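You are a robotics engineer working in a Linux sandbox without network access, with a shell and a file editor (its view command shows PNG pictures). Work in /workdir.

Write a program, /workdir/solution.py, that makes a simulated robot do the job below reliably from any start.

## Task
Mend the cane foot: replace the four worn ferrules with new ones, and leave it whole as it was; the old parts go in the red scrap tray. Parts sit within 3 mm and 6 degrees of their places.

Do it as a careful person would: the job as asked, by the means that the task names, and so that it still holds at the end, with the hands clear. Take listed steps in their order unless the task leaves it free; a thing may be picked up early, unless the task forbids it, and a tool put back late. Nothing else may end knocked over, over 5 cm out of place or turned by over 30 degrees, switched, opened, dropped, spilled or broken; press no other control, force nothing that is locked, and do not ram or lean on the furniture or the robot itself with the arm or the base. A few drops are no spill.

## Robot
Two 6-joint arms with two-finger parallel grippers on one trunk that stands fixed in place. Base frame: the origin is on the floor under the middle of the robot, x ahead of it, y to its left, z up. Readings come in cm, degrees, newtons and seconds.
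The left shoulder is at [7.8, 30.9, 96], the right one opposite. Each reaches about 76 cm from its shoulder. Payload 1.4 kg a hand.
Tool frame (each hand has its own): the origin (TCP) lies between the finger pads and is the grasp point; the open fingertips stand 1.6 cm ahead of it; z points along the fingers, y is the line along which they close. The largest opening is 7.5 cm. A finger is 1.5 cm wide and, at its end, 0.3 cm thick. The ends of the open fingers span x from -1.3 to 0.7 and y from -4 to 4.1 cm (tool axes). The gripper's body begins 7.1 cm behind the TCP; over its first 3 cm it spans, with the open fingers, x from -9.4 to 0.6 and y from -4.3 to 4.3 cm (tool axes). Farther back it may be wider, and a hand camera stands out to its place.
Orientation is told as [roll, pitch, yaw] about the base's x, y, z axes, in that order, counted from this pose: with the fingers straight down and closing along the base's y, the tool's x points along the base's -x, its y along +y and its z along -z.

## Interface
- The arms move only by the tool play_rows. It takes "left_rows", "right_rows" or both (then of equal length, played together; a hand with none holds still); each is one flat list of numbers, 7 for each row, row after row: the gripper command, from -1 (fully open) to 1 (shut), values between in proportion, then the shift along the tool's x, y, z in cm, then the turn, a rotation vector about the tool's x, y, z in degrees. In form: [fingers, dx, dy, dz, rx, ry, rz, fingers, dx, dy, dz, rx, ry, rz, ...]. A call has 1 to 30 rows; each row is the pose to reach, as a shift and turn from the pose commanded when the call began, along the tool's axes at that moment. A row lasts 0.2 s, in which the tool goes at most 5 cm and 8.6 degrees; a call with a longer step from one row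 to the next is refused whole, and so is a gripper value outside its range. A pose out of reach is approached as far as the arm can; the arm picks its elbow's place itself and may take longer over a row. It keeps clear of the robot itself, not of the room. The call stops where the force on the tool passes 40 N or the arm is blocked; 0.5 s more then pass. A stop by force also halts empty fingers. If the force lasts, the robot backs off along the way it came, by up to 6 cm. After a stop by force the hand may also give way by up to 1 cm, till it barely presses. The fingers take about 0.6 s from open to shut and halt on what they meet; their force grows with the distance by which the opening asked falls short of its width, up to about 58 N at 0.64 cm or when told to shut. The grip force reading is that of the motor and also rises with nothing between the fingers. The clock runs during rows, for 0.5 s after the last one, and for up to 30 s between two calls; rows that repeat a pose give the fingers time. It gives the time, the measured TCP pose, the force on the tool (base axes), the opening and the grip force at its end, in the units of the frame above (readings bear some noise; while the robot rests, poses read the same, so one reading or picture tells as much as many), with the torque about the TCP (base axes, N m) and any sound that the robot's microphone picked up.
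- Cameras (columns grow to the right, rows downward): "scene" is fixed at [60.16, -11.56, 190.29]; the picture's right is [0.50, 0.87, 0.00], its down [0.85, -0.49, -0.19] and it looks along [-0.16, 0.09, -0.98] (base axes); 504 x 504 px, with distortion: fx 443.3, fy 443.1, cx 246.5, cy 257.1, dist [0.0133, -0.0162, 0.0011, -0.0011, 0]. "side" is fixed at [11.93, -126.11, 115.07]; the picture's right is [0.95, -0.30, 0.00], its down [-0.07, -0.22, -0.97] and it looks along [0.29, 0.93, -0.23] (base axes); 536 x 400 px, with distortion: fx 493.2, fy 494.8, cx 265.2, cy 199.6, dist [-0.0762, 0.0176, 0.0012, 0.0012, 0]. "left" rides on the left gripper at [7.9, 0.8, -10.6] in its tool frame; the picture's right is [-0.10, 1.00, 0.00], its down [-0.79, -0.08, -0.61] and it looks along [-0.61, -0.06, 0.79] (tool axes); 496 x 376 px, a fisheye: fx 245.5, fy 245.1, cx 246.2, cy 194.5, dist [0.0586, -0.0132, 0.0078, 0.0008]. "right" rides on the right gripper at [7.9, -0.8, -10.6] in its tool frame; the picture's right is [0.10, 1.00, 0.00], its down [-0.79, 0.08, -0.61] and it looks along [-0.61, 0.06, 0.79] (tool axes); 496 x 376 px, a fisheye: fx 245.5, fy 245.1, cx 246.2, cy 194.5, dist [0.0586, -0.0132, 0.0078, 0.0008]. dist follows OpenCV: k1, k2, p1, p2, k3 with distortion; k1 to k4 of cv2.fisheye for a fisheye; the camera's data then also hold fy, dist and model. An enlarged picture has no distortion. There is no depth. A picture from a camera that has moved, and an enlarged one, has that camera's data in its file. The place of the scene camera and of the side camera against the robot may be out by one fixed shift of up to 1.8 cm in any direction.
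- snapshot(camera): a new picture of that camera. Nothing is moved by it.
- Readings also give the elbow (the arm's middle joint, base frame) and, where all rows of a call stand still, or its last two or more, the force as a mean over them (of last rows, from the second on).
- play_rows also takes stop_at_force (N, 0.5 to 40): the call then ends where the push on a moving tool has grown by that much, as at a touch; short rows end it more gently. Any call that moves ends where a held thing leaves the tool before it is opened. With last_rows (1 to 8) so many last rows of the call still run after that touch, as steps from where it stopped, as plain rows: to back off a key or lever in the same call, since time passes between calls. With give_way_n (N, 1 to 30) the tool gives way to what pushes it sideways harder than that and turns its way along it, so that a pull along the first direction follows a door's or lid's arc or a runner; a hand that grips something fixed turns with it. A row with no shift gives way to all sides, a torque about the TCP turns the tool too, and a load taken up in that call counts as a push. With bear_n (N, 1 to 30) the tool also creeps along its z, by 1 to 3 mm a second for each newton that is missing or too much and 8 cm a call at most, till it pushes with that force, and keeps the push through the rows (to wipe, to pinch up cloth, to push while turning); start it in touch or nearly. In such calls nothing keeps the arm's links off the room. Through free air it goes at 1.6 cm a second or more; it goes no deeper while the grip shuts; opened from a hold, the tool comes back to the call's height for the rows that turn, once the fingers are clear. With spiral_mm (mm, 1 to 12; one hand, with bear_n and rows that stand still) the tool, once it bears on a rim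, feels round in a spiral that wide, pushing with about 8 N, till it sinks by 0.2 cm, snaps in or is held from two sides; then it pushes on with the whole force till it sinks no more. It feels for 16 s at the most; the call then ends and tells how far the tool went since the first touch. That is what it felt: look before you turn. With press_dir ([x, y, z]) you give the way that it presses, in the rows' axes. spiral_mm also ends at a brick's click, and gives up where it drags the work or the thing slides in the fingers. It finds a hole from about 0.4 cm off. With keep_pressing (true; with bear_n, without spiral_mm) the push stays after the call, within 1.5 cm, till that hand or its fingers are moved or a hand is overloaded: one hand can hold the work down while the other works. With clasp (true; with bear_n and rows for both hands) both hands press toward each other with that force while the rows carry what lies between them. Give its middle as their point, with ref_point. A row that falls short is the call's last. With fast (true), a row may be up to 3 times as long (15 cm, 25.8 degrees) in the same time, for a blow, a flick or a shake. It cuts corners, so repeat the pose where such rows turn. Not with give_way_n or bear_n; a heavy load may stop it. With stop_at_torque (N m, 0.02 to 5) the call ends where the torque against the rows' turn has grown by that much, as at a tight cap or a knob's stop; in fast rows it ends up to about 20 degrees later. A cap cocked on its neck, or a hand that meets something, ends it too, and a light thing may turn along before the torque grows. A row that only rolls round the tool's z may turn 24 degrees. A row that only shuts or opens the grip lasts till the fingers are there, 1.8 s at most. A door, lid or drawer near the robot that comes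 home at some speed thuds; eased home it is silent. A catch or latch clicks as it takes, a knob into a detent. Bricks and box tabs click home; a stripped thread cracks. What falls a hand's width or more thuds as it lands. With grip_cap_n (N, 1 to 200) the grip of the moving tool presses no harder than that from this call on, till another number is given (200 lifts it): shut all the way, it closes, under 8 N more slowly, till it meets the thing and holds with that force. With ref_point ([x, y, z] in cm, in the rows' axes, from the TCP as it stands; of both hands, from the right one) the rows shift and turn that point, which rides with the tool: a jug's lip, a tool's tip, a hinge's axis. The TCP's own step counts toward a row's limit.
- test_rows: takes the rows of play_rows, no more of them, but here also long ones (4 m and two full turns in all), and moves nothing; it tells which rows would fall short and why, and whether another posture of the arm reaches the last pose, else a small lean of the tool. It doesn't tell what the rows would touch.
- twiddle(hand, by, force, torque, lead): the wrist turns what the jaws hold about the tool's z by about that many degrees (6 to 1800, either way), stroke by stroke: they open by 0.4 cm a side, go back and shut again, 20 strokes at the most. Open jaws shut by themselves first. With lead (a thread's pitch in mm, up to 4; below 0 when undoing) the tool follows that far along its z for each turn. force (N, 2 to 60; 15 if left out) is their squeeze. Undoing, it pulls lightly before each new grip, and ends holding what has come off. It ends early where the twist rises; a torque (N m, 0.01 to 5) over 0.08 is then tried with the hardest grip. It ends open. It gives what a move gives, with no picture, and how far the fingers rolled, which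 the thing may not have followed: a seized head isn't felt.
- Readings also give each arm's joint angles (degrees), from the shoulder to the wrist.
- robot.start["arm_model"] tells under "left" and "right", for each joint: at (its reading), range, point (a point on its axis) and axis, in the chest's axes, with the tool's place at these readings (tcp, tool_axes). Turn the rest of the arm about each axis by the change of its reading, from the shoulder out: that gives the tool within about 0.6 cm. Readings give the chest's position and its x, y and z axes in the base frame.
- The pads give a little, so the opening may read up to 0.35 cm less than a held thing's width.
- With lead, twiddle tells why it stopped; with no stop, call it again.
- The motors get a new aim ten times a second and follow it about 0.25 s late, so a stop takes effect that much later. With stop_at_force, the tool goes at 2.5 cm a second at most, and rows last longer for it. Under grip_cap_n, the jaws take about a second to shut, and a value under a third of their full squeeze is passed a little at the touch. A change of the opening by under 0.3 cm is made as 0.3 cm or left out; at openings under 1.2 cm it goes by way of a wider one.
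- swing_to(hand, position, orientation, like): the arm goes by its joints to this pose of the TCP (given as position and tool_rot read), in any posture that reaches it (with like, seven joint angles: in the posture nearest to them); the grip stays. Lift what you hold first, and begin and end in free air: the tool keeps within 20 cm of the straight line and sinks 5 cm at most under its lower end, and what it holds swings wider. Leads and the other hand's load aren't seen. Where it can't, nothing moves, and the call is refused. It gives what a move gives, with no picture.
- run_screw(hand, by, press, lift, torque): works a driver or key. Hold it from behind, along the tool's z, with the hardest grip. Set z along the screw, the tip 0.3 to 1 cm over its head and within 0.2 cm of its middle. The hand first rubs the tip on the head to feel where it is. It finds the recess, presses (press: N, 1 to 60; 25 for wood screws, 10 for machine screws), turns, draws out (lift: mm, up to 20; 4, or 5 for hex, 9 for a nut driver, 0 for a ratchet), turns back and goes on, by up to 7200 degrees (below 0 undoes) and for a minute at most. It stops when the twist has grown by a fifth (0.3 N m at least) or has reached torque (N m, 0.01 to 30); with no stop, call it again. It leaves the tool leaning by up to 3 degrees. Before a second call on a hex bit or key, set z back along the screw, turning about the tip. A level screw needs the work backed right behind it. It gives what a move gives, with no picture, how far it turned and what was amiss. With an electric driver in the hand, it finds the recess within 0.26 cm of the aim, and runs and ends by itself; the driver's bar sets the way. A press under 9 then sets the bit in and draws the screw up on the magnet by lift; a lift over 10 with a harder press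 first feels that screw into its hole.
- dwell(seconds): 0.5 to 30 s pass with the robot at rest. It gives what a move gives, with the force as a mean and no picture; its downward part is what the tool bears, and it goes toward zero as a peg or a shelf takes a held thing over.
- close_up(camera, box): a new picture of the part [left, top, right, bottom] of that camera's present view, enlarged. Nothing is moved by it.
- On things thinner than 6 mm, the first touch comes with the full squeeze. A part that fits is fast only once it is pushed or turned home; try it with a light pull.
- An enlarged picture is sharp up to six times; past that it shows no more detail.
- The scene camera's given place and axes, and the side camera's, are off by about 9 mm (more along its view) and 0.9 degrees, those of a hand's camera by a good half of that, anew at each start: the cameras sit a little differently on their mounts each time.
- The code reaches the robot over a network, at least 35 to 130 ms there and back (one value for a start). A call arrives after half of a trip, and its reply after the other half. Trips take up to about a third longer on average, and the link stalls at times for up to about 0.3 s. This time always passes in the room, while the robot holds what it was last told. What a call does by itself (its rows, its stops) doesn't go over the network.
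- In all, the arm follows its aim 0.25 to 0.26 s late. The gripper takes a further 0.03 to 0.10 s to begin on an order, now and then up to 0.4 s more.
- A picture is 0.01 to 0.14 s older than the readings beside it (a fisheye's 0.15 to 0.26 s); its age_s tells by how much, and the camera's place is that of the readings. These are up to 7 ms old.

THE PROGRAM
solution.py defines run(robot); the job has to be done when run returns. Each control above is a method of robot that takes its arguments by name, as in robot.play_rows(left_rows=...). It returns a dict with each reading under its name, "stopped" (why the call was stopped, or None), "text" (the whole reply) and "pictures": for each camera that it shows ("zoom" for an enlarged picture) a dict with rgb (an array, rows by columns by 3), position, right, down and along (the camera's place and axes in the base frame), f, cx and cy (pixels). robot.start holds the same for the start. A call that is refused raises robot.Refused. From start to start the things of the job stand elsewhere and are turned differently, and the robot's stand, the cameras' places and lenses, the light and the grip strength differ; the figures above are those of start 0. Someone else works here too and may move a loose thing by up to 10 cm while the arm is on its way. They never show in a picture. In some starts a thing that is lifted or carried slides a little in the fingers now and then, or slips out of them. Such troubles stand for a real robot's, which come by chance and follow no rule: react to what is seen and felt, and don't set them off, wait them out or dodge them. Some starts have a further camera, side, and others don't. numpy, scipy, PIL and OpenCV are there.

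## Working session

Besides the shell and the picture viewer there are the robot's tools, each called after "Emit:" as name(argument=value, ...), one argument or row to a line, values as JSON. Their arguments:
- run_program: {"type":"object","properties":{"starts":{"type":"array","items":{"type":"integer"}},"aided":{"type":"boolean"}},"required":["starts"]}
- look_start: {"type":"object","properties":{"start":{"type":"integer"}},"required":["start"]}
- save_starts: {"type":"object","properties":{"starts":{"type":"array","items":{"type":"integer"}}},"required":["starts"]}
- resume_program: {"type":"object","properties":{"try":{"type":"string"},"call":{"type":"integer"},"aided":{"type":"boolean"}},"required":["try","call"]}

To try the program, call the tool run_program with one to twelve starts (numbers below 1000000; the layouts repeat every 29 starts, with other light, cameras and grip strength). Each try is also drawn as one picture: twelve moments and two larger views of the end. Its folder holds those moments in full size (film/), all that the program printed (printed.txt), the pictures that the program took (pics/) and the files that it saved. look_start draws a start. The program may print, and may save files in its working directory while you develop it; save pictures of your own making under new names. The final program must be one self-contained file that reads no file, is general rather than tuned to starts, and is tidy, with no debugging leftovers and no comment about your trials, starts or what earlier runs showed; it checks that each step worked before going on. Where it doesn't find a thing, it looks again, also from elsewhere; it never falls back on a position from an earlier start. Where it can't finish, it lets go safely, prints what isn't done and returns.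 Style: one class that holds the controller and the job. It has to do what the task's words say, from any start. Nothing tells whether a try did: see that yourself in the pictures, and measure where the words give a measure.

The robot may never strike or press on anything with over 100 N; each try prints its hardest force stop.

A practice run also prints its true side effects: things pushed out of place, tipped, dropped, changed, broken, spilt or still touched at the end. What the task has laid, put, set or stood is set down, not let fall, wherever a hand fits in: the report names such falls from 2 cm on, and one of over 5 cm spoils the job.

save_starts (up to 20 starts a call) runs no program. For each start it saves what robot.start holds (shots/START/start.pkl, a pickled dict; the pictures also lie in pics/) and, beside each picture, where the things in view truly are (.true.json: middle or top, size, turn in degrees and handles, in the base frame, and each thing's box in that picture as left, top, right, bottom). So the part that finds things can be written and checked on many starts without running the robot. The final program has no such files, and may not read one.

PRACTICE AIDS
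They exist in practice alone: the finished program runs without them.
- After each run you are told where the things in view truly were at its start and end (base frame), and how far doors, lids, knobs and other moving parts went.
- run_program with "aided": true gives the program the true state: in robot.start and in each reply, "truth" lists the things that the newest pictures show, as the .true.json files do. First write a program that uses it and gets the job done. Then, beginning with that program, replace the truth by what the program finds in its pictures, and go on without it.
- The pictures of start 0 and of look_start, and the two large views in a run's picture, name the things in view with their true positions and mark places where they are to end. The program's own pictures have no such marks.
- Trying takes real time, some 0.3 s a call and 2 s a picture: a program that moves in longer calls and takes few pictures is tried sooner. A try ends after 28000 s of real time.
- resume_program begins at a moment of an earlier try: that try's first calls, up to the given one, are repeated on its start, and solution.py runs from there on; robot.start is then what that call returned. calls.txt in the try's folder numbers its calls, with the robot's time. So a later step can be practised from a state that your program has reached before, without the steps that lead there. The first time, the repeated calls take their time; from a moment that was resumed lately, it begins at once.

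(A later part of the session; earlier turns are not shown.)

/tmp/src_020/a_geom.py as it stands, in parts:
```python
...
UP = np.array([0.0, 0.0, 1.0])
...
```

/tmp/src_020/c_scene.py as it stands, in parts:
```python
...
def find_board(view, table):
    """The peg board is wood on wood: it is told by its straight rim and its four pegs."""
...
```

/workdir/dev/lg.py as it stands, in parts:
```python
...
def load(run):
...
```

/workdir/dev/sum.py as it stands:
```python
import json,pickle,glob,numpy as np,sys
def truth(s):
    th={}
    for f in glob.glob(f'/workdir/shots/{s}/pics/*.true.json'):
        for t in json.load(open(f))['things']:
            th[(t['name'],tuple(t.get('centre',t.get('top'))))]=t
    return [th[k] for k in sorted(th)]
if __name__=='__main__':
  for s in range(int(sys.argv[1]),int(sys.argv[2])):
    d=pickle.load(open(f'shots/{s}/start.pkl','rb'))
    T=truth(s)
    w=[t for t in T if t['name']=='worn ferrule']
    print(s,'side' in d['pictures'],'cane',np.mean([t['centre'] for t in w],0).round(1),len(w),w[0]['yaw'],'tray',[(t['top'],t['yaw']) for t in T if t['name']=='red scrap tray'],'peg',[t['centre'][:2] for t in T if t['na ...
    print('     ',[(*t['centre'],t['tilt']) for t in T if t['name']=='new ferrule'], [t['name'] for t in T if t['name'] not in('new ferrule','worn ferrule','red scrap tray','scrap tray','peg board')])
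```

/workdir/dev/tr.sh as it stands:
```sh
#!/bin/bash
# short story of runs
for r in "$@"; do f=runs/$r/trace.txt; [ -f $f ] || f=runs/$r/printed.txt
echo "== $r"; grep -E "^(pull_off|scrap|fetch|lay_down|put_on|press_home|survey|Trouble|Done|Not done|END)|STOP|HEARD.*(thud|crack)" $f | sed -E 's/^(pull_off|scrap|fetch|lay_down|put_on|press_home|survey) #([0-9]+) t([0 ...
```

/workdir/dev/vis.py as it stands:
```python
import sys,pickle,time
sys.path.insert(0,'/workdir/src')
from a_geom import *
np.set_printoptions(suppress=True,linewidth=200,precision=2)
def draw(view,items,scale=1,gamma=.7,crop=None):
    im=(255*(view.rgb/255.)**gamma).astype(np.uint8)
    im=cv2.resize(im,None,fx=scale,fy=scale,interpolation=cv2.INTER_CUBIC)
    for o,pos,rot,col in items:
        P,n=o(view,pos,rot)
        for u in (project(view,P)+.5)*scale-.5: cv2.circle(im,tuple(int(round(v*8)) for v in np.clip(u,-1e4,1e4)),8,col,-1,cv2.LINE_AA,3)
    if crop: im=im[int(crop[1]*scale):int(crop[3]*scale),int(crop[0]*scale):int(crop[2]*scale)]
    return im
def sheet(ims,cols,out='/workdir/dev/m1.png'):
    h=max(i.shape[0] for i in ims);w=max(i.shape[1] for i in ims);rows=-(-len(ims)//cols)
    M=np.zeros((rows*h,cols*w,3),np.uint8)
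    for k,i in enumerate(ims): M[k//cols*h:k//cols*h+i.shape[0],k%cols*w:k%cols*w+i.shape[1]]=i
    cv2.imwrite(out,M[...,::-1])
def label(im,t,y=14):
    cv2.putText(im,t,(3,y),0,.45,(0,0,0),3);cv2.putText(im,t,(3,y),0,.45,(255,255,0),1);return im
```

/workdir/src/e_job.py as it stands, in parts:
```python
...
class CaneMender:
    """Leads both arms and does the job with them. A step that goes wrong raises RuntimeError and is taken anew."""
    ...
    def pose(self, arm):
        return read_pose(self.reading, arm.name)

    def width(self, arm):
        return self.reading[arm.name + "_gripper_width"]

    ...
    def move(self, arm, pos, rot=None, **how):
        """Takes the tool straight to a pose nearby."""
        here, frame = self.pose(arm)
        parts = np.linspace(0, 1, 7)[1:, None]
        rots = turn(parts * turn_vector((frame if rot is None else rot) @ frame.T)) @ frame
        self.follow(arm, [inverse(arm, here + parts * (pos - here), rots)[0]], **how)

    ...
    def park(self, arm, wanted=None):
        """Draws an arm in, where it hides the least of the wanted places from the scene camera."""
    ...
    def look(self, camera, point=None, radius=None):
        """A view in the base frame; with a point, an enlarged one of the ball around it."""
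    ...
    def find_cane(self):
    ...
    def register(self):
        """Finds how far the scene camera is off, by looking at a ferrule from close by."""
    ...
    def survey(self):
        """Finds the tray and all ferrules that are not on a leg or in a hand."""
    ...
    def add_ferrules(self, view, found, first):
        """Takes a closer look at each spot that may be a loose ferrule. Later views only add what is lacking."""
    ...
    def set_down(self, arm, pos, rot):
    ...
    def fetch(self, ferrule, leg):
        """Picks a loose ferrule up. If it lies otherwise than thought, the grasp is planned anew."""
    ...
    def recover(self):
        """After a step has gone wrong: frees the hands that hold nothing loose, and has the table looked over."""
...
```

```bash
cd /workdir; cat dev/lg.py; ls runs/020_start15/pics | head -20; grep -n "loose \[" runs/020_start15/trace.txt | head -5 | cut -c1-400; head -60 runs/020_start15/trace.txt | cut -c1-200
```

```text
import sys,pickle,glob
sys.path.insert(0,'/workdir/src');sys.path.insert(0,'/workdir/dev')
from e_job import *
import e_job
from vis import draw,sheet,label
def load(run):
    L=pickle.load(open(f'/workdir/runs/{run}/log.pkl','rb'))
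    V={};files=sorted((f for f in glob.glob(f'/workdir/runs/{run}/pics/*.png') if '/000_' not in f),key=lambda f:int(f.split('/')[-1].split('_')[0]))
    for e in L:
        if e[0]=='view':
            d=dict(e[2]);d['rgb']=cv2.imread(files[len(V)])[...,::-1].copy();d['hidden']=cv2.imdecode(d['hidden'],0).astype(np.float32);d['slopes']={}
            V[e[1]]=Record(**d,joints=e[3],truth=e[4])
    F=[Record(n=e[1],kind=e[2],args=e[3],**e[4]) for e in L if e[0]=='fit']
    P=[e for e in L if e[0]=='play']
    return V,F,P
def outline_of(f): return FERRULE_OUTLINE if f.kind=='ferrule' else ROD_OUTLINE
def show(V,F,ns,size=320,gamma=.7,plain=False):
    ims=[]
    for n in ns:
        v=V[n];fs=[f for f in F if f.n==n]
        im=draw(v,[] if plain else [(outline_of(f),f.pos,f.rot,(0,255,0) if f.kind=='ferrule' else (0,255,255)) for f in fs],size/v.rgb.shape[1],gamma)
        ims.append(label(im,f'{n} '+' '.join(f'{f.score:.2f}' for f in fs)))
    return ims
if __name__=='__main__':
    ims=[];size=int(sys.argv[2])
    for a in sys.argv[3:]:
        if '_' in a: V,F,P=load(a)
        else: ims+=show(V,F,[abs(int(a))],size,plain=a[0]=='-')
    sheet(ims,int(sys.argv[1]))
000_left.json
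000_left.png
000_right.json
000_right.png
000_scene.json
000_scene.png
000_side.json
000_side.png
004_scene.json
004_scene.png
005_zoom.json
005_zoom.png
007_zoom.json
007_zoom.png
010_zoom.json
010_zoom.png
012_zoom.json
012_zoom.png
027_scene.json
027_scene.png
50:   loose [([29.8, 39.9, 75.4], 'new'), ([26.7, 26.2, 75.4], 'new'), ([36.7, 22.6, 75.4], 'new'), ([37.2, 27.4, 76.0], 'worn'), ([13.3, 65.4, 75.5], 'new')] tray [68.48 -1.33 73.95] board [39.67 12.33 73.95]
84:   loose [([29.8, 39.9, 75.4], 'new'), ([26.7, 26.2, 75.4], 'new'), ([36.7, 22.6, 75.4], 'new'), ([49.0, 33.2, 76.0], 'worn'), ([37.2, 27.4, 76.0], 'worn'), ([13.3, 65.4, 75.5], 'new')] tray [68.47 -1.4  73.95] board [20.33 65.33 73.95]
123:   loose [([29.8, 39.9, 75.4], 'new'), ([26.7, 26.2, 75.4], 'new'), ([36.7, 22.6, 75.4], 'new'), ([49.0, 33.2, 76.0], 'worn'), ([39.9, 36.3, 76.0], 'worn'), ([37.2, 27.4, 76.0], 'worn'), ([13.3, 65.4, 75.5], 'new')] tray [68.53 -1.33 73.95] board [39.67 12.33 73.95]
162:   loose [([29.8, 39.9, 75.4], 'new'), ([26.7, 26.2, 75.4], 'new'), ([36.7, 22.6, 75.4], 'new'), ([49.0, 33.2, 76.0], 'worn'), ([39.9, 36.3, 76.0], 'worn'), ([45.4, 41.5, 76.0], 'worn'), ([37.2, 27.4, 76.0], 'worn'), ([13.3, 65.4, 75.5], 'new')] tray [68.27 -1.44 73.95] board [39.67 12.   73.95]
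198:   loose [([29.8, 39.9, 75.4], 'new'), ([26.7, 26.2, 75.4], 'new'), ([36.7, 22.6, 75.4], 'new'), ([49.0, 33.2, 76.0], 'worn'), ([39.9, 36.3, 76.0], 'worn'), ([45.4, 41.5, 76.0], 'worn'), ([32.8, 31.9, 76.0], 'worn'), ([13.3, 65.4, 75.5], 'new')] tray [68.54 -1.32 73.95] board [39.67 12.   73.95]
      fit#-1 fingers 0.74 at [ 0.51 -0.36 -0.53] d [ 0.51 -0.36 -0.53] axis [-0. -0.  1.]
      fit#-1 fingers 0.82 at [ 0.15 -0.77 -0.21] d [ 0.15 -0.77 -0.21] axis [-0.    0.01  1.  ]
find_cane #0 t0
    1 t3 l at [ 21.45  45.44 102.41] t 19 az 45 miss [ 0.11  0.12 -0.15] F [3.1, 1.6, 4.0] w 7.49
    2 t5 r at [ 24.78 -40.6  102.61] t 18 az -30 miss [-0.    0.22  0.05] F [2.6, 0.1, 3.2] w 7.49
      fit#4 ferrule 0.89 at [49.95 21.4  84.9 ] d [ 0.   -0.04 -0.07] axis [ 0. -0.  1.]
      fit#4 ferrule 0.89 at [61.87  9.32 84.41] d [ 0.03  0.02 -0.56] axis [-0.01 -0.    1.  ]
      fit#4 ferrule 0.89 at [53.21  0.8  84.76] d [-0.05 -0.11 -0.21] axis [-0. -0.  1.]
      fit#4 ferrule 0.91 at [41.37 13.06 84.77] d [-0.    0.01 -0.2 ] axis [ 0. -0.  1.]
register #4 t5
    5 t9 l at [40.97 12.91 95.12] t 12 az -23 miss [-0.03 -0.24 -0.04] F [-5.1, 3.4, -1.7] w 7.49
      fit#6 ferrule 0.94 at [40.01 12.79 84.26] d [-1.33 -0.21 -0.69] axis [0.04 0.02 1.  ]
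    7 t11 l at [39.77 13.05 89.98] t 11 az -22 miss [ 0.1   0.12 -0.5 ] F [8.3, -2.2, 1.2] w 7.49
      fit#8 ferrule 0.83 at [40.31 12.82 84.35] d [0.3  0.02 0.09] axis [0.03 0.03 1.  ]
      tray#3 namespace(pos=array([68.41, -1.28, 73.95]), yaw=np.float64(0.7747970018577292), share=0.992467043314501)
   shift [-1.03 -0.19 -0.6 ] cane [50.54 10.9  73.95] tray namespace(pos=array([68.41, -1.28, 73.95]), yaw=np.float64(0.7747970018577292), share=0.992467043314501)
seize #8 t11 [40.31 12.82 84.35]
    9 t14 l at [39.67 13.12 90.55] t 11 az -30 miss [-0.32  0.12 -0.02] F [1.3, -0.5, -3.5] w 7.49
      fit#10 ferrule 0.85 at [40.12 12.8  84.34] d [-0.19 -0.01 -0.  ] axis [0.04 0.03 1.  ]
    11 t16 l at [39.87 13.03 88.84] t 11 az -30 miss [0.02 0.   0.27] F [0.9, -0.1, 2.4] w 4.79
    12 t18 l at [39.94 13.06 85.78] t 11 az -30 miss [0.09 0.03 0.21] F [0.0, -0.4, 2.9] w 4.79 touch
pull_off #13 t19 [40.31 12.82 84.35] [-0.11  0.    1.27]
      HEARD 14 None ['heard: pop']
    14 t21 l at [41.78 12.15 89.55] t 18 az -30 miss [-0.11  0.09 -0.07] F [-0.2, -0.1, 2.3] w 3.1 touch
    15 t23 l at [39.93 13.14 91.95] t 11 az -30 miss [-0.08 -0.02  0.21] F [-6.1, 3.7, -1.5] w 3.1 touch
scrap #15 t23
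lay_down #15 t23 [40.31 12.82 84.35]
    16 t26 l at [37.21 27.21 80.  ] t 10 az -30 miss [-0.17  0.05 -0.22] F [-0.7, -0.8, 2.7] w 3.1
    17 t28 l at [37.09 27.13 77.31] t 9 az -30 miss [-0.29 -0.03  0.29] F [-0.4, -0.4, 5.5] w 3.1 touch
    19 t31 l at [37.6  27.09 83.12] t 10 az -30 miss [ 0.16 -0.04  0.05] F [-0.8, 0.3, -3.8] w 4.18
survey #19 t31
    20 t34 l at [ 21.22  44.97 102.75] t 19 az 45 miss [-0.12 -0.35  0.19] F [1.0, -0.7, -3.6] w 4.18
      tray#21 namespace(pos=array([68.48, -1.33, 73.95]), yaw=np.float64(0.7517451319704788), share=0.9624060150375939)
      loose#22 0.94 at [29.79 40.06 75.18] d [ 0.12  0.06 -0.26] axis [-0.57 -0.81  0.14]
      loose#23 0.95 at [26.65 26.36 74.95] d [-0.02  0.02 -0.49] axis [-0.36  0.92  0.15]
      loose#24 0.94 at [36.73 22.68 75.15] d [ 0.07 -0.32 -0.3 ] axis [0.02 0.99 0.14]
      loose#25 0.43 at [13.26 65.56 75.31] d [ 1.26  0.23 -0.13] axis [-0.95 -0.28  0.14]
      loose#26 0.84 at [37.21 27.6  75.53] d [-0.12 -0.4   0.09] axis [ 0.01 -0.01  1.  ]
      loose#27 0.40 at [12.14 48.49 75.5 ] d [-0.86 -0.18  0.05] axis [ 0.96 -0.24  0.15]
      loose#28 0.42 at [40.71 52.05 75.6 ] d [0.71 0.39 0.15] axis [ 0.97 -0.2  -0.16]
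      loose#29 0.93 at [29.77 40.17 75.  ] d [-1.57 -1.49 -0.45] axis [-0.56 -0.81  0.15]
      loose#30 0.33 at [61.64 41.82 75.66] d [0.31 0.49 0.22] axis [ 0.92 -0.38  0.14]
      loose#31 0.36 at [72.22 36.65 75.63] d [0.55 0.32 0.18] axis [-0.87  0.47  0.14]
      loose#32 0.95 at [26.63 26.43 74.77] d [ 0.29 -2.24 -0.68] axis [-0.35  0.92  0.15]
      loose#33 0.39 at [74.91 35.3  75.6 ] d [-0.75  0.97  0.15] axis [ 0.89 -0.43  0.14]
      loose#34 0.45 at [ 5.41 48.77 75.21] d [ 0.08 -0.56 -0.23] axis [-0.97  0.02 -0.23]
      loose#35 0.94 at [26.7  26.22 75.3 ] d [-0.63  2.22 -0.15] axis [-0.36  0.92  0.16]
    36 t51 l at [ 22.54  15.99 102.32] t 18 az -41 miss [-0.07 -0.09 -0.24] F [-1.2, 4.2, -3.5] w 4.18
      loose#38 0.93 at [13.32 65.45 75.44] d [-0.01 -0.22 -0.01] axis [-0.95 -0.28  0.16]
   loose [([29.8, 39.9, 75.4], 'new'), ([26.7, 26.2, 75.4], 'new'), ([36.7, 22.6, 75.4], 'new'), ([37.2, 27.4, 76.0], 'worn'), ([13.3, 65.4, 75.5], 'new')] tray [68.48 -1.33 73.95] board [39.67 12.33 
seize #38 t51 [48.92 21.17 84.35]
    39 t54 l at [48.91 21.86 90.89] t 12 az -14 miss [0.35 0.59 0.32] F [-9.0, 1.4, -1.9] w 7.49
      fit#40 ferrule 0.91 at [48.85 21.24 84.26] d [-0.07  0.07 -0.09] axis [0.03 0.03 1.  ]
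    41 t57 l at [48.55 21.37 88.71] t 11 az -15 miss [ 0.02 -0.01  0.22] F [0.0, 1.2, 3.0] w 4.79
    42 t58 l at [48.6  21.35 85.56] t 11 az -15 miss [ 0.07 -0.03  0.07] F [0.3, 1.1, 3.4] w 4.79 touch
pull_off #43 t60 [48.92 21.17 84.35] [-0.11  0.    1.27]
      HEARD 44 None ['heard: pop']
    44 t62 l at [50.85 20.82 90.19] t 19 az -15 miss [ 0.14  0.08 -0.22] F [1.1, 0.5, 2.2] w 3.06 touch
    45 t63 l at [48.72 21.2  91.65] t 11 az -15 miss [ 0.11 -0.11  0.1 ] F [-8.3, 1.9, -2.2] w 3.06 touch
scrap #45 t63
```

```bash
cd /workdir; cat > dev/t3.py <<'E'
import sys;sys.path.insert(0,'dev')
from lg import *
from sum import truth
np.set_printoptions(suppress=True,precision=2,linewidth=200)
for run in sys.argv[1:]:
    V,F,P=load(run);n=int(run.split('start')[1])%29
    B=[t for t in truth(n) if t['name']=='peg board'];b0=np.array(B[0]['centre'][:2]) if B else np.array([60.5,33])
    out=[]
    for k,v in V.items():
        if v.camera=='scene' and v.model and len(out)<7:
            b=find_board(v,74.+(0 if k>8 else .3))
            out.append(f"{k}:{b.score:.3f}/{np.linalg.norm(b.pos[:2]-b0):.0f}")
    print(run,b0,' '.join(out),flush=True)
E
python dev/t3.py 020_start15 020_start12 020_start3 020_start20 020_start26 020_start11 014_start4
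```

```text
020_start15 [12.7 50.9] 3:0.057/38 21:0.055/48 37:0.058/2 51:0.057/16 67:0.058/5 86:0.056/47 103:0.060/2
020_start12 [53.5 29.1] 3:0.084/1 17:0.083/1 30:0.082/1 42:0.082/1 54:0.082/0 59:0.082/0 106:0.083/1
020_start3 [49.6 27.6] 3:0.086/2 18:0.086/1 32:0.089/1 46:0.089/1 59:0.088/1 64:0.088/1 177:0.088/1
020_start20 [50.2 29.9] 3:0.074/3 17:0.077/0 29:0.078/0 41:0.078/0 53:0.076/0 58:0.075/1 113:0.078/0
020_start26 [50.9 36.7] 3:0.085/1 17:0.085/1 29:0.085/1 42:0.085/1 55:0.085/1 60:0.085/1 139:0.086/1
020_start11 [47.   5.8] 3:0.091/1 17:0.091/0 29:0.090/0 41:0.092/0 53:0.093/0 58:0.094/0 195:0.089/1
014_start4 [15.  52.3] 3:0.047/55 16:0.055/32 28:0.050/32 40:0.051/17 53:0.052/33 58:0.050/56 72:0.066/0
```

```bash
cd /workdir; dev/tr.sh 020_start12 014_start12 | cut -c1-3000; grep -n -B6 -A2 -E "STOP|slipped" runs/020_start12/trace.txt | grep -v "fit#\|loose#" | cut -c1-190 | head -90
```

```text
== 020_start12
pull#13 scrap#15 pull#26 scrap#28 pull#38 scrap#40 pull#50 scrap#52 survey#57 fetch#66 lay#73 fetch#77 put_on#86 Trouble: the ferrule in the hand is not to be seen lay#99 survey#103 press#113 Trouble: no ferrule is to be seen on a leg survey#115 fetch#124 put_on#130 press#141 fetch#150 lay#158 STOP 160 (left hand): the held thing left the tool [] Trouble: the left arm was (left hand): the held thing left the tool survey#163 fetch#171 lay#179 fetch#183 put_on#193 press#208 fetch#218 STOP 226 (left hand): the held thing left the tool [] Trouble: the left arm was (left hand): the held thing left the tool survey#229 fetch#236 lay#242 STOP 244 (left hand): the held thing left the tool [] Trouble: the left arm was (left hand): the held thing left the tool survey#247 fetch#254 lay#260 survey#264 fetch#271 STOP 280 (right hand): the held thing left the tool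 [] Trouble: the right arm was (right hand): the held thing left the tool survey#283 fetch#290 lay#297 fetch#301 put_on#309 STOP 311 (right hand): the held thing left the tool ['heard: thud, thud'] Trouble: the right arm was (right hand): the held thing left the tool survey#314 fetch#373 lay#382 fetch#386 put_on#393 press#406 survey#416 fetch#460 Trouble: a ferrule is not where it was seen survey#464 fetch#506 Trouble: a ferrule is not where it was seen survey#510 fetch#566 Trouble: a ferrule is not where it was seen survey#570 fetch#627 Trouble: a ferrule is not where it was seen survey#631 fetch#689 END calls 689 t 1101 cpu 284 wall 2271 
== 014_start12
pull#8 scrap#14 pull#19 scrap#26 pull#31 scrap#38 pull#43 scrap#50 survey#55 fetch#64 lay#70 STOP 72 (right hand): the held thing left the tool ['heard: thud, thud'] Trouble: the right arm was (right hand): the held thing left the tool survey#74 fetch#107 Trouble: a ferrule is not where it was seen survey#110 fetch#144 lay#150 survey#154 fetch#189 put_on#198 press#210 fetch#219 Trouble: a ferrule is not where it was seen survey#222 fetch#257 Trouble: a ferrule is not where it was seen survey#260 fetch#301 Trouble: no way to pick up a ferrule survey#301 fetch#342 Trouble: no way to pick up a ferrule survey#342 fetch#383 Trouble: no way to pick up a ferrule survey#383 fetch#424 Trouble: no way to pick up a ferrule survey#424 fetch#465 Trouble: no way to pick up a ferrule survey#465 END calls 480 t 627 cpu 234 wall 1646 
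203-    154 t291 l at [63.44  2.91 79.51] t 45 az 1 miss [ 0.02  0.47 -0.42] F [1.4, -0.8, 1.1] w 5.55
204-    155 t294 l at [63.27  2.4  79.91] t 45 az 0 miss [-0.15 -0.04 -0.02] F [-3.2, 2.3, 2.6] w 5.55
205-    156 t296 l at [63.64  2.33 77.63] t 45 az 0 miss [ 0.22 -0.11  0.7 ] F [-0.2, 0.2, 3.2] w 5.55 touch
206-    158 t299 l at [63.46  2.6  81.17] t 44 az 0 miss [-0.17  0.19 -1.27] F [0.1, 0.0, -3.1] w 3.96
207-lay_down #158 t299 [ 42.67 -14.8   84.17]
208:      STOP 160 stopped in row 1 (left hand): the held thing left the tool; the commanded pose is now the measured one []
209-Trouble: the left arm was stopped in row 1 (left hand): the held thing left the tool; the commanded pose is now the measured one
210-recover #160 t303
--
280-   -> left hold [-0.43  0.    1.03] [-0.57 -0.    0.82] cpu 1.3
281-    219 t425 r at [ 21.65 -45.33 103.3 ] t 20 az -45 miss [ 0.33 -0.    0.75] F [4.2, -0.4, 3.1] w 4.97
282-    220 t431 l at [46.2  23.57 81.52] t -35 az -123 miss [-0.13 -0.01 -0.36] F [-4.7, 2.7, 2.6] w 7.49
284-    222 t434 l at [45.61 22.9  79.69] t -34 az -123 miss [ 0.02  0.09 -0.06] F [0.9, 0.5, 3.4] w 4.79
285-    223 t436 l at [45.52 22.88 76.62] t -34 az -123 miss [-0.07  0.07 -0.13] F [-0.7, 1.4, 3.4] w 4.79 touch
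286:      STOP 226 stopped in row 4 (left hand): the held thing left the tool; the commanded pose is now the measured one []
287-Trouble: the left arm was stopped in row 4 (left hand): the held thing left the tool; the commanded pose is now the measured one
288-recover #226 t441
--
302-    237 t464 l at [46.1  23.66 81.7 ] t -36 az -116 miss [-0.21  0.04 -0.18] F [-5.0, 4.2, 2.4] w 7.47
304-    239 t467 l at [45.57 22.94 79.68] t -34 az -116 miss [ 0.01  0.07 -0.02] F [0.2, 1.0, 2.3] w 4.77
305-    240 t469 l at [45.64 22.83 76.69] t -34 az -116 miss [ 0.08 -0.04 -0.01] F [0.7, -0.4, 2.9] w 4.77 touch
306-    242 t473 l at [45.44 22.88 81.25] t -34 az -117 miss [-0.13  0.04 -0.47] F [0.7, 0.5, -4.1] w 2.58
307-lay_down #242 t473 [ 54.55 -31.88  84.17]
308:      STOP 244 stopped in row 1 (left hand): the held thing left the tool; the commanded pose is now the measured one []
309-Trouble: the left arm was stopped in row 1 (left hand): the held thing left the tool; the commanded pose is now the measured one
310-recover #244 t476
--
345-    272 t535 r at [48.29  2.51 80.45] t -30 az -82 miss [ 0.52 -1.16 -0.66] F [-9.5, -4.1, 1.6] w 7.47
347-    274 t538 r at [47.88  2.95 78.16] t -29 az -79 miss [ 0.35 -0.94 -0.37] F [-3.3, -0.2, 3.2] w 4.77
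348-    275 t540 r at [47.79  3.63 78.3 ] t -29 az -79 miss [ 0.26 -0.26 -0.23] F [2.6, 1.8, 1.8] w 4.77
349-    276 t543 r at [47.43  3.79 78.1 ] t -29 az -79 miss [-0.1  -0.1  -0.43] F [3.2, 2.4, 1.3] w 4.77
350-    277 t545 r at [47.7   3.86 76.26] t -29 az -79 miss [ 0.17 -0.03  0.73] F [-0.4, 0.5, 3.0] w 4.77 touch
351:      STOP 280 stopped in row 6 (right hand): the held thing left the tool; the commanded pose is now the measured one []
352-Trouble: the right arm was stopped in row 6 (right hand): the held thing left the tool; the commanded pose is now the measured one
353-recover #280 t550
--
383-    305 t606 r at [49.09 -6.99 79.07] t -31 az 121 miss [-0.41  0.18 -0.21] F [-7.7, -6.6, 1.4] w 4.79
384-    306 t608 r at [49.45 -7.05 79.29] t -31 az 121 miss [-0.05  0.12  0.01] F [1.8, 2.5, 0.9] w 4.79
385-    307 t610 r at [49.43 -7.03 76.61] t -32 az 121 miss [-0.07  0.14  0.33] F [-8.9, -8.7, 2.1] w 4.79 touch
386-    309 t614 r at [49.52 -7.11 80.75] t -32 az 121 miss [-0.1  -0.21 -0.84] F [0.2, 1.0, -2.8] w 2.95
387-put_on #309 t614 [ 54.55 -31.88  84.17]
388:      STOP 311 stopped in row 7 (right hand): the held thing left the tool; the commanded pose is now the measured one ['heard: thud, thud']
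389-Trouble: the right arm was stopped in row 7 (right hand): the held thing left the tool; the commanded pose is now the measured one
390-recover #311 t617
```

```bash
cd /workdir; ls -t dev/*.py | head -12; cat dev/mkjob.py dev/mkexp.py; cat runs/021_start12/printed.txt | head -60; cat runs/022_start12/printed.txt | head -40
```

```text
dev/t3.py
dev/t2.py
dev/t1.py
dev/jt.py
dev/gr.py
dev/sp.py
dev/dbg.py
dev/mock.py
dev/fz.py
dev/sl.py
dev/mkjob.py
dev/po.py
"""python dev/mkjob.py RUN call body.py -> solution.py for resume_program, with a CaneMender whose arms are restored (job(robot))"""
import sys,re,base64,zlib;sys.path.insert(0,'/workdir/dev')
from lg import *
run,call,body=sys.argv[1:4];call=int(call)
n=int(run.split('start')[1]);d=pickle.load(open(f'/workdir/shots/{n}/start.pkl','rb'))
class R: start=d
job=CaneMender(R);V,F,P=load(run)
for a in job.arms:
    ps=[p for p in P if p[1]<=call and p[2]==a.name]
    if ps:
        a.aim,a.joints=ps[-1][3][-1],ps[-1][4];a.way=np.sign(ps[-1][3][-1]-ps[-1][3][-3]);a.sag=a.aim-a.joints-a.friction*a.way
    a.lens.rgb=a.lens.rgb*0;a.lens.slopes={}
state=dict(arms=job.arms,chest=job.chest)
src=''.join(re.sub(r'^from \w_\w+ import \*\n','',open(f'/workdir/src/{m}.py').read()) for m in('a_geom','b_arm','c_scene','d_plan','e_job'))
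src+=f'''
import pickle,zlib,base64
np.set_printoptions(suppress=True,linewidth=200,precision=2,sign=' ')
def job(robot,cls=CaneMender):
    j=cls.__new__(cls);vars(j).update(pickle.loads(zlib.decompress(base64.b64decode({base64.b64encode(zlib.compress(pickle.dumps(state)))!r}))))
    j.robot,j.reading,j.told=robot,robot.start,""
    return j
'''+open(body).read()
open('/workdir/solution.py','w').write(src)
"""python dev/mkexp.py RUN call hand body.py -> solution.py for resume_program"""
import sys,re;sys.path.insert(0,'/workdir/dev')
from lg import *
run,call,hand,body=sys.argv[1:5];call=int(call)
n=int(run.split('start')[1]);d=pickle.load(open(f'/workdir/shots/{n}/start.pkl','rb'));a=arm_geometry(d,hand)
V,F,P=load(run);aim=[p for p in P if p[1]<=call and p[2]==hand][-1][3][-1]
src=''.join(re.sub(r'^from \w_\w+ import \*\n','',open(f'/workdir/src/{m}.py').read()) for m in('a_geom','b_arm','c_scene','d_plan'))
src+=f'''
np.set_printoptions(suppress=True,linewidth=200,precision=1)
H={hand!r}
arm=Record(base=np.array({a.base.tolist()}),shoulder={complex(a.shoulder)},links=np.array({a.links.tolist()}),wrist=np.array({a.wrist.tolist()}),limits=np.array({a.limits.tolist()}),aim=np.array({aim.tolist()}))
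def play(robot,aims,g=1,show=True,**o):
    here,frame=forward(arm,arm.aim);pos,rot=forward(arm,np.array(aims))
    rows=np.c_[np.full(len(pos),g),(pos-here)@frame,np.degrees(turn_vector(frame.T@rot))]
    r=robot.play_rows(**{{H+'_rows':rows.ravel().tolist()}},**o);arm.joints=inverse(arm,*read_pose(r,H))[0];arm.aim=aims[-1];arm.r=r
    if show: print(r['t'],len(aims),'at',r[H+'_position'],'lead',np.degrees(arm.aim-arm.joints),'F',r[H+'_force'],'w',r[H+'_gripper_width'],r[H+'_finger_force'],r['stopped'],[l for l in r['text'].split('\\n') if 'heard' in l])
    if r['stopped']: arm.aim=arm.joints
    return r
'''+open(body).read()
open('/workdir/solution.py','w').write(src)
start 161.7 w 2.95 f 3.0 [([0.2, 0.4, 1.2], 82)] 
cap 8 163.2 w 2.85 f 5.1 [([0.2, 0.3, 1.3], 80)] 
   later 164.6 w 2.85 f 5.4 [([0.2, 0.3, 1.3], 80)] 
cap 3 165.6 w 2.85 f 5.2 [([0.2, 0.4, 1.2], 80)] 
   later 167.0 w 2.85 f 5.1 [([0.2, 0.4, 1.2], 80)] 
cap 15 168.0 w 2.61 f 11.0 [([0.2, 0.4, 1.3], 80)] 
   later 169.4 w 2.61 f 11.0 [([0.2, 0.4, 1.2], 80)] 
cap 3 170.5 w 2.72 f 6.7 [([0.2, 0.3, 1.2], 80)] 
   later 171.9 w 2.76 f 7.5 [([0.2, 0.3, 1.2], 80)] 
cap 25 172.9 w 2.41 f 18.7 [([0.2, 0.3, 1.3], 80)] 
   later 174.3 w 2.34 f 21.2 [([0.2, 0.3, 1.3], 80)] 
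cap 3 175.3 w 2.67 f 7.7 [([0.2, 0.4, 1.3], 80)] 
   later 177.2 w 2.76 f 7.0 [([0.2, 0.4, 1.2], 80)] 
cap 200 178.2 w 1.95 f 55.5 [([0.2, 0.4, 1.2], 80)] 
   later 179.6 w 1.94 f 54.6 [([0.2, 0.4, 1.2], 80)] 
cap 3 180.6 w 2.58 f 9.0 [([0.2, 0.4, 1.3], 80)] 
   later 182.1 w 2.74 f 7.7 [([0.2, 0.4, 1.3], 80)] 
cap 15 183.1 w 2.62 f 10.2 [([0.2, 0.4, 1.3], 80)] 
   later 184.5 w 2.62 f 10.4 [([0.2, 0.4, 1.2], 80)] 
cap 6 185.5 w 2.62 f 11.0 [([0.2, 0.4, 1.2], 80)] 
   later 186.9 w 2.62 f 10.5 [([0.2, 0.4, 1.2], 80)] 
cap 3 188.1 w 2.75 f 6.9 [([0.2, 0.4, 1.2], 80)] 
   later 189.5 w 2.75 f 7.4 [([0.1, 0.3, 1.2], 80)] 
carry 15 194.8 w 2.56 f 12.7 [([-0.2, 1.5, 1.9], 80)] 
carry 15 198.6 w 2.56 f 12.2 [([-0.1, 1.1, 1.6], 80)] 
carry 15 202.2 w 2.56 f 12.6 [([-0.4, 1.8, 2.2], 80)] 
carry 15 205.6 w 2.56 f 12.5 [([-0.2, 1.5, 1.9], 80)] 
carry 15 209.2 w 2.56 f 12.7 [([-0.3, 1.5, 1.9], 80)] 
carry 15 212.8 w 2.56 f 12.7 [([-0.2, 1.3, 1.9], 80)] 
carry 15 216.2 w 2.56 f 12.9 [([-0.2, 1.3, 1.9], 80)] 
carry 15 219.8 w 2.56 f 12.6 [([-0.3, 1.6, 2.0], 80)] 
carry 200 224.5 w 1.93 f 57.2 [([-0.3, 1.6, 1.9], 80)] 
carry 200 228.1 w 1.93 f 57.1 [([-0.2, 1.3, 1.8], 80)] 
carry 200 231.7 w 1.93 f 56.3 [([-0.2, 1.3, 1.8], 80)] 
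carry 200 235.3 w 1.93 f 56.8 [([-0.2, 1.2, 1.8], 80)] 
carry 200 238.7 w 1.93 f 56.7 [([-0.1, 1.2, 1.8], 80)] 
carry 200 242.3 w 1.93 f 56.9 [([-0.3, 1.5, 1.8], 80)] 
carry 200 245.7 w 1.93 f 56.3 [([-0.2, 1.3, 1.9], 80)] 
carry 200 249.3 w 1.93 f 57.0 [([-0.3, 1.5, 1.9], 80)] 
carry 8 253.8 w 2.63 f 10.3 [([-0.2, 1.3, 1.8], 80)] 
carry 8 257.4 w 2.63 f 10.2 [([-0.4, 1.8, 2.2], 79)] 
carry 8 261.0 w 2.63 f 9.7 [([-0.2, 1.6, 2.4], 78)] 
carry 8 264.6 w 2.63 f 10.2 [([-0.1, 1.5, 2.4], 78)] 
carry 8 268.2 w 2.62 f 9.8 [([-0.1, 1.5, 2.5], 77)] 
carry 8 271.6 w 2.62 f 10.1 [([0.0, 1.4, 2.4], 77)] 
carry 8 275.2 w 2.62 f 10.0 [([0.0, 1.2, 2.3], 77)] 
carry 8 278.9 w 2.63 f 9.8 [([0.2, 1.2, 2.1], 82)] 
carry 3 283.5 w 2.73 f 7.3 [([-0.0, 1.6, 2.5], 82)] 
carry 3 287.6 w 2.76 f 6.4 [([0.4, 0.4, 1.7], 82)] 
carry 3 291.4 w 2.76 f 6.7 [([0.2, 0.8, 1.9], 82)] 
carry 3 294.9 w 2.76 f 7.3 [([0.0, 1.6, 2.4], 82)] 
carry 3 298.5 w 2.76 f 6.9 [([0.0, 1.6, 2.3], 82)] 
carry 3 302.1 w 2.76 f 6.7 [([0.1, 1.4, 2.3], 82)] 
carry 3 305.7 w 2.76 f 6.8 [([0.1, 1.4, 2.5], 79)] 
carry 3 309.3 w 2.76 f 6.6 [([0.1, 1.3, 2.4], 79)] 
joints [ 51.59  33.09 -56.52 -67.43 -30.   -89.66] az [0.8, 30.0, 141.7]
joint 0 cm/deg [-0.52  0.67  0.  ] [ 0.   0.1  0. ] [ 0.2 -0.1  0. ] [ 0.   0.1  0. ] [ 0.2 -0.1  0. ]
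joint 1 cm/deg [ 0.16  0.2   0.79] [ 0.2 -0.1  0. ] [ 0.1  0.1 -0. ] [ 0.2 -0.   0. ] [ 0.1 -0.  -0.1]
joint 2 cm/deg [ 0.32  0.4   0.4 ] [ 0.2 -0.   0. ] [ 0.1 -0.  -0. ] [ 0.1  0.   0. ] [ 0.1 -0.   0. ]
joint 3 cm/deg [ 0.21  0.27 -0.  ] [ 0.1  0.  -0. ] [ 0.1 -0.  -0. ] [ 0.1  0.   0. ] [ 0.2 -0.  -0. ]
joint 4 cm/deg [-0.17  0.13 -0.21] [ 0.1  0.  -0. ] [ 0.2 -0.  -0. ] [ 0.   0.1  0. ] [ 0.1 -0.1 -0. ]
joint 5 cm/deg [-0.05 -0.06  0.  ] [ 0.1  0.1  0. ] [ 0.2 -0.1  0. ] [ 0.1  0.1 -0.1] [ 0.1 -0.1 -0.1]
```

```bash
cd /workdir; cat dev/sl.py; cat dev/sp.py; cat dev/build.py; python - <<'E'
import pickle,sys
sys.path.insert(0,'dev')
from lg import *
V,F,P=load('020_start12')
print([p for p in P if p[1]==73 or p[1]==72][0][5].get('truth'))
E
```

```text
# true pose of held ferrules in the tool frame (approx), to find slides
from lg import *
np.set_printoptions(suppress=True,linewidth=220,precision=1,sign=' ')
for run in sys.argv[1:]:
    V,F,P=load(run);prev={}
    for e in P:
        r=e[5];h=e[2];w=r[h+'_gripper_width']
        if 'truth' not in r: continue
        p,R=read_pose(r,h)
        ts=[t for t in r['truth'] if 'ferrule' in t['name'] and np.linalg.norm(np.array(t['centre'])-p)<4]
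        if ts and r[h+'_finger_force']>1.5 and w>1:
            t=min(ts,key=lambda t:np.linalg.norm(np.array(t['centre'])-p));q=(np.array(t['centre'])-p)@R
            if h in prev and np.linalg.norm(q-prev[h][0])>.9: print(run,e[1],h,t['name'],'rows',len(e[3]),'from',prev[h][0],prev[h][1],'to',q,p,'w',prev[h][2],w,'world',R@(q-prev[h][0]))
            prev[h]=(q,p,w)
        else: prev.pop(h,None)
import sys; sys.path.insert(0,'/workdir/dev')
from lg import *
np.set_printoptions(suppress=True,precision=1,linewidth=200)
run=sys.argv[1];a,b=map(int,sys.argv[2:4])
L=pickle.load(open(f'/workdir/runs/{run}/log.pkl','rb'))
for e in L:
    if e[0]=='play' and a<=e[1]<=b:
        h=e[2];r=e[5];w=r[h+'_gripper_width']
        if w>4.2: continue
        p,R=read_pose(r,h)
        ts=sorted([t for t in r.get('truth',[]) if 'ferrule' in t['name']],key=lambda t:np.linalg.norm(np.array(t['centre'])-p))[:1]
        print(e[1],h[0],'t',r['t'],'rows',len(e[3]),p,'tilt %d'%np.degrees(np.arcsin(-R[2,0])),'w',w,'f',r[h+'_finger_force'],[(((np.array(t['centre'])-p)@R).round(1).tolist(),t['tilt']) for t in ts],(r['stopped'] or '')[:60])
import re,sys
parts=[open(f'/workdir/src/{n}.py').read() for n in('a_geom','b_arm','c_scene','d_plan','e_job')]
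s=parts[0]+''.join(re.sub(r'^from \w+ import \*\n','',p) for p in parts[1:])
for extra in sys.argv[1:]: s+='\n\n'+open(f'/workdir/dev/{extra}.py').read()
open('/workdir/solution.py','w').write(s)
[{'name': 'new ferrule', 'centre': [47.0, 4.4, 75.4], 'size': [3.2, 3.2, 4.0], 'yaw': -73.0, 'tilt': 82, 'foot_top_z': [73.0, 77.8]}, {'name': 'new ferrule', 'centre': [63.8, 3.3, 75.4], 'size': [3.2, 3.2, 4.0], 'yaw': -136.0, 'tilt': 82, 'foot_top_z': [73.3, 77.5]}, {'name': 'new ferrule', 'centre': [46.1, 23.8, 76.0], 'size': [3.2, 3.2, 4.0], 'yaw': -128.0, 'tilt': 180, 'foot_top_z': [74.0, 78.0]}, {'name': 'new ferrule', 'centre': [44.4, 44.6, 75.4], 'size': [3.2, 3.2, 4.0], 'yaw': 148.0, 'tilt': 82, 'foot_top_z': [73.3, 77.5]}, {'name': 'worn ferrule', 'centre': [61.1, -39.6, 76.4], 'size': [3.2, 3.2, 4.0], 'yaw': -86.0, 'tilt': 0, 'foot_top_z': [74.4, 78.4]}, {'name': 'worn ferrule', 'centre': [62.8, -45.0, 76.4], 'size': [3.2, 3.2, 4.0], 'yaw': -90.0, 'tilt': 0, 'foot_top_z': [74.4, 78.4]}, {'name': 'worn ferrule', 'centre': [56.5, -42.0, 76.4], 'size': [3.2, 3.2, 4.0], 'yaw': -89.0, 'tilt': 0, 'foot_top_z': [74.4, 78.4]}, {'name': 'worn ferrule', 'centre': [50.3, -39.6, 76.4], 'size': [3.2, 3.2, 4.0], 'yaw': -91.0, 'tilt': 0, 'foot_top_z': [74.4, 78.4]}, {'name': 'red scrap tray', 'top': [57.9, -40.0, 74.4], 'size': [14.0, 19.0], 'yaw': -114.0}, {'name': 'peg board', 'centre': [53.5, 29.1, 75.3], 'size': [12.5, 12.5, 2.6], 'yaw': -59.0, 'tilt': 0, 'foot_top_z': [74.0, 76.6]}, {'name': 'cane leaflet', 'centre': [84.5, -2.5, 87.3], 'size': [42.0, 19.3, 26.5], 'yaw': -81.0, 'tilt': 0, 'foot_top_z': [74.0, 100.5]}]
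```

```bash
cd /workdir; cat > dev/griptest.py <<'E'
np.set_printoptions(suppress=True, linewidth=200, precision=1)
def run(robot):
    global LIGHT_GRIP
    j = CaneMender(robot)
    j.find_cane(); j.register(); j.survey()
    log = []
    def true_near(p):
        T = [np.array(t['centre']) for t in j.reading['truth'] if t['name'] == 'new ferrule']
        return min(T, key=lambda c: np.linalg.norm(c - p))
    for k in range(40):
        LIGHT_GRIP = (3, 8)[k % 2]
        spares = sorted([f for f in j.loose if not f.worn], key=lambda f: f.pos[1])
        if not spares: break
        f = spares[(k // 4) % len(spares)]
        stage = 'fetch'; j.missed = []; note = ''
        try:
            j.fetch(f, j.legs[0])
            arm = next(a for a in j.arms if a.hold)
            pos, rot = j.pose(arm); stage = 'carry'
            q0 = (true_near(pos) - pos) @ rot; w0 = j.width(arm)
            for d in ([3, 0, 3], [3, -4, 0], [3, 4, 3], [0, 0, 0]):
                j.move(arm, pos + d, rot)
            p, r = j.pose(arm); q1 = (true_near(p) - p) @ r
            note = f"{arm.name[0]} tilt {np.degrees(np.arcsin(-rot[2, 0])):.0f} w {w0}->{j.width(arm)} f {j.reading[arm.name + '_finger_force']} moved {q1 - q0}"
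            stage = 'down'
            j.set_down(arm, pos - 4.7 * UP, rot)
            c = true_near(pos); j.loose[-1].pos = c
            print(k, LIGHT_GRIP, f"t{j.reading['t']:.0f}", 'ok', note)
        except (RuntimeError, robot.Refused) as e:
            print(k, LIGHT_GRIP, f"t{j.reading['t']:.0f}", 'FAIL', stage, str(e)[:70], note)
            try:
                j.recover(); 
                for a in j.arms: j.park(a)
                v = j.look('scene'); found = []; j.add_ferrules(v, found, True); j.loose = found
            except (RuntimeError, robot.Refused) as e: print('  ', e)
E
python dev/build.py griptest
```

```text
(no output)
```

Emit:
run_program(
  starts=[12],
  aided=true,
)

```text
start 12: the program ran to its end; ended at 1133 s after 594 calls; force stops 2, the hardest at 40 N; side effects: quad tip on the floor; picture: runs/024_start12/film.png
truly, at the start (base frame, cm): new ferrule middle [47.0, 4.4, 75.4], turned -73.0 degrees; new ferrule middle [63.8, 3.3, 75.4], turned -136.0 degrees; new ferrule middle [46.1, 23.8, 76.0], turned -128.0 degrees; new ferrule middle [44.4, 44.6, 75.4], turned 148.0 degrees; worn ferrule middle [42.5, -14.5, 84.4], turned -90.0 degrees; worn ferrule middle [54.5, -14.5, 84.4], turned -90.0 degrees; worn ferrule middle [42.5, -31.5, 84.4], turned -90.0 degrees; worn ferrule middle [54.5, -31.5, 84.4], turned -90.0 degrees; red scrap tray top [57.9, -40.0, 74.4], turned -114.0 degrees; peg board middle [53.5, 29.1, 75.3], turned -59.0 degrees
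truly, at the end (base frame, cm): new ferrule middle [46.9, 2.3, 75.4], turned -78.0 degrees; new ferrule middle [54.3, -82.4, 1.4], turned -85.0 degrees; new ferrule middle [52.5, 16.5, 75.4], turned 102.0 degrees; new ferrule middle [45.8, 42.0, 75.4], turned 179.0 degrees; worn ferrule middle [42.5, -14.5, 84.4], turned -90.0 degrees; worn ferrule middle [54.5, -14.5, 84.4], turned -90.0 degrees; worn ferrule middle [42.5, -31.5, 84.4], turned -90.0 degrees; worn ferrule middle [54.5, -31.5, 84.4], turned -90.0 degrees; red scrap tray top [57.9, -40.0, 74.4], turned -114.0 degrees; peg board middle [53.5, 29.1, 75.3], turned -59.0 degrees; cane leaflet middle [84.5, -2.5, 87.3], turned -81.0 degrees; scrap tray middle [57.9, -40.0, 75.7], turned -114.0 degrees
t 53 w 3.76->3.77 f 4.2 moved [-1.9 -0.3 -0.4]
3 8 t134 FAIL carry something holds the left arm back 
4 3 t174 ok l tilt -33 w 2.56->2.56 f 7.0 moved [ 0.  -0.  -0.2]
5 8 t203 FAIL fetch the right arm was stopped in row 6 (right hand): the held thing left t 
6 3 t251 ok r tilt 49 w 2.58->2.58 f 4.2 moved [ 0.9 -0.4  0.1]
7 8 t279 ok r tilt 51 w 2.55->2.55 f 7.5 moved [3.5 0.  0.1]
8 3 t309 ok l tilt 8 w 3.76->3.76 f 3.7 moved [ 0.  -0.1 -0. ]
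9 8 t336 ok l tilt 13 w 3.69->3.43 f 9.5 moved [ 0.1 -0.   0.1]
10 3 t358 ok l tilt 15 w 3.78->3.78 f 3.5 moved [-0.  -0.   0.1]
11 8 t382 ok l tilt 15 w 3.58->3.58 f 6.3 moved [ 0.  -0.1 -0.1]
12 3 t414 ok l tilt 19 w 2.94->2.94 f 3.4 moved [-0.1  0.  -0.2]
13 8 t439 ok l tilt 35 w 2.79->2.79 f 6.1 moved [-0.  -0.1 -0.2]
14 3 t464 ok l tilt 33 w 2.95->2.95 f 3.3 moved [-0.1 -0.1 -0.2]
15 8 t488 ok l tilt 33 w 2.81->2.81 f 6.2 moved [-0.2 -0.1 -0.2]
16 3 t527 ok r tilt 44 w 3.12->3.12 f 2.7 moved [-0.  0.  0.]
17 8 t546 FAIL carry the right arm was stopped in row 4 (right hand): the held thing left t 
18 3 t594 ok l tilt 15 w 3.76->3.76 f 2.9 moved [-0.1 -0.1  0.1]
19 8 t619 ok l tilt 15 w 3.6->3.6 f 6.1 moved [-0.1 -0.1 -0. ]
20 3 t635 FAIL fetch the left arm was stopped in row 6 (left hand): the held thing left the 
21 8 t680 ok l tilt 8 w 3.59->3.59 f 6.5 moved [ 0.  -0.1 -0. ]
22 3 t702 ok l tilt 7 w 3.7->3.7 f 4.3 moved [-0. -0. -0.]
23 8 t725 ok l tilt 7 w 3.58->3.58 f 6.3 moved [-0.1 -0.1  0.1]
24 3 t754 ok l tilt 18 w 2.94->2.94 f 3.1 moved [ 0.  -0.1 -0.2]
25 8 t779 ok l tilt 34 w 2.79->2.79 f 6.2 moved [-0.2  0.2 -0.1]
26 3 t803 ok l tilt 32 w 2.95->2.95 f 3.4 moved [-0.1 -0.1 -0.2]
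27 8 t831 ok l tilt 32 w 2.82->2.82 f 6.0 moved [ 0.  -0.2 -0.2]
28 3 t857 ok l tilt 15 w 3.77->3.77 f 2.7 moved [-0.1 -0.1  0.1]
29 8 t880 ok l tilt 8 w 3.59->3.59 f 6.1 moved [-1.2  1.3 -1.2]
30 3 t904 ok l tilt 15 w 3.7->3.7 f 5.3 moved [-0.1 -0.1  0. ]
31 8 t930 ok l tilt 8 w 3.59->3.59 f 6.4 moved [-0.7  0.5 -0.6]
32 3 t957 ok l tilt 8 w 3.8->3.8 f 4.2 moved [-0.1 -0.1 -0. ]
33 8 t980 ok l tilt 8 w 3.58->3.58 f 7.1 moved [-0.1 -0.  -0.1]
34 3 t1003 ok l tilt 8 w 3.77->3.77 f 3.4 moved [-0.  -0.1  0. ]
35 8 t1025 ok l tilt 7 w 3.62->3.62 f 6.5 moved [ 0.  -0.1 -0.1]
36 3 t1054 ok l tilt 33 w 2.95->2.96 f 2.7 moved [-0.   0.  -0.2]
37 8 t1079 ok l tilt 33 w 2.76->2.77 f 6.6 moved [-0.1 -0.2 -0.2]
38 3 t1106 ok l tilt 33 w 2.94->2.94 f 3.6 moved [-0.2 -0.  -0.1]
39 8 t1133 ok l tilt 33 w 2.79->2.79 f 5.9 moved [-0.1  0.1 -0.1]
```

```bash
cd /workdir; head -8 runs/024_start12/printed.txt; ls runs/024_start12; grep -n -i -E "stop|thud|heard" runs/024_start12/calls.txt | head; sed -n 1,5p runs/024_start12/calls.txt | cut -c1-250
```

```text
0 3 t50 ok l tilt 45 w 4.18->3.63 f 5.4 moved [-1.6 -0.6 -0.8]
1 8 t82 ok l tilt 46 w 3.88->3.88 f 11.6 moved [-0.3 -0.3 -0.1]
2 3 t112 ok l tilt 53 w 3.76->3.77 f 4.2 moved [-1.9 -0.3 -0.4]
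3 8 t134 FAIL carry something holds the left arm back 
4 3 t174 ok l tilt -33 w 2.56->2.56 f 7.0 moved [ 0.  -0.  -0.2]
5 8 t203 FAIL fetch the right arm was stopped in row 6 (right hand): the held thing left t 
6 3 t251 ok r tilt 49 w 2.58->2.58 f 4.2 moved [ 0.9 -0.4  0.1]
7 8 t279 ok r tilt 51 w 2.55->2.55 f 7.5 moved [3.5 0.  0.1]
calls.txt
film
film.png
pics
printed.txt
solution.py
1 3.6 s play_rows
2 6.2 s play_rows
3 6.3 s snapshot
4 6.5 s close_up
5 9.6 s play_rows
```

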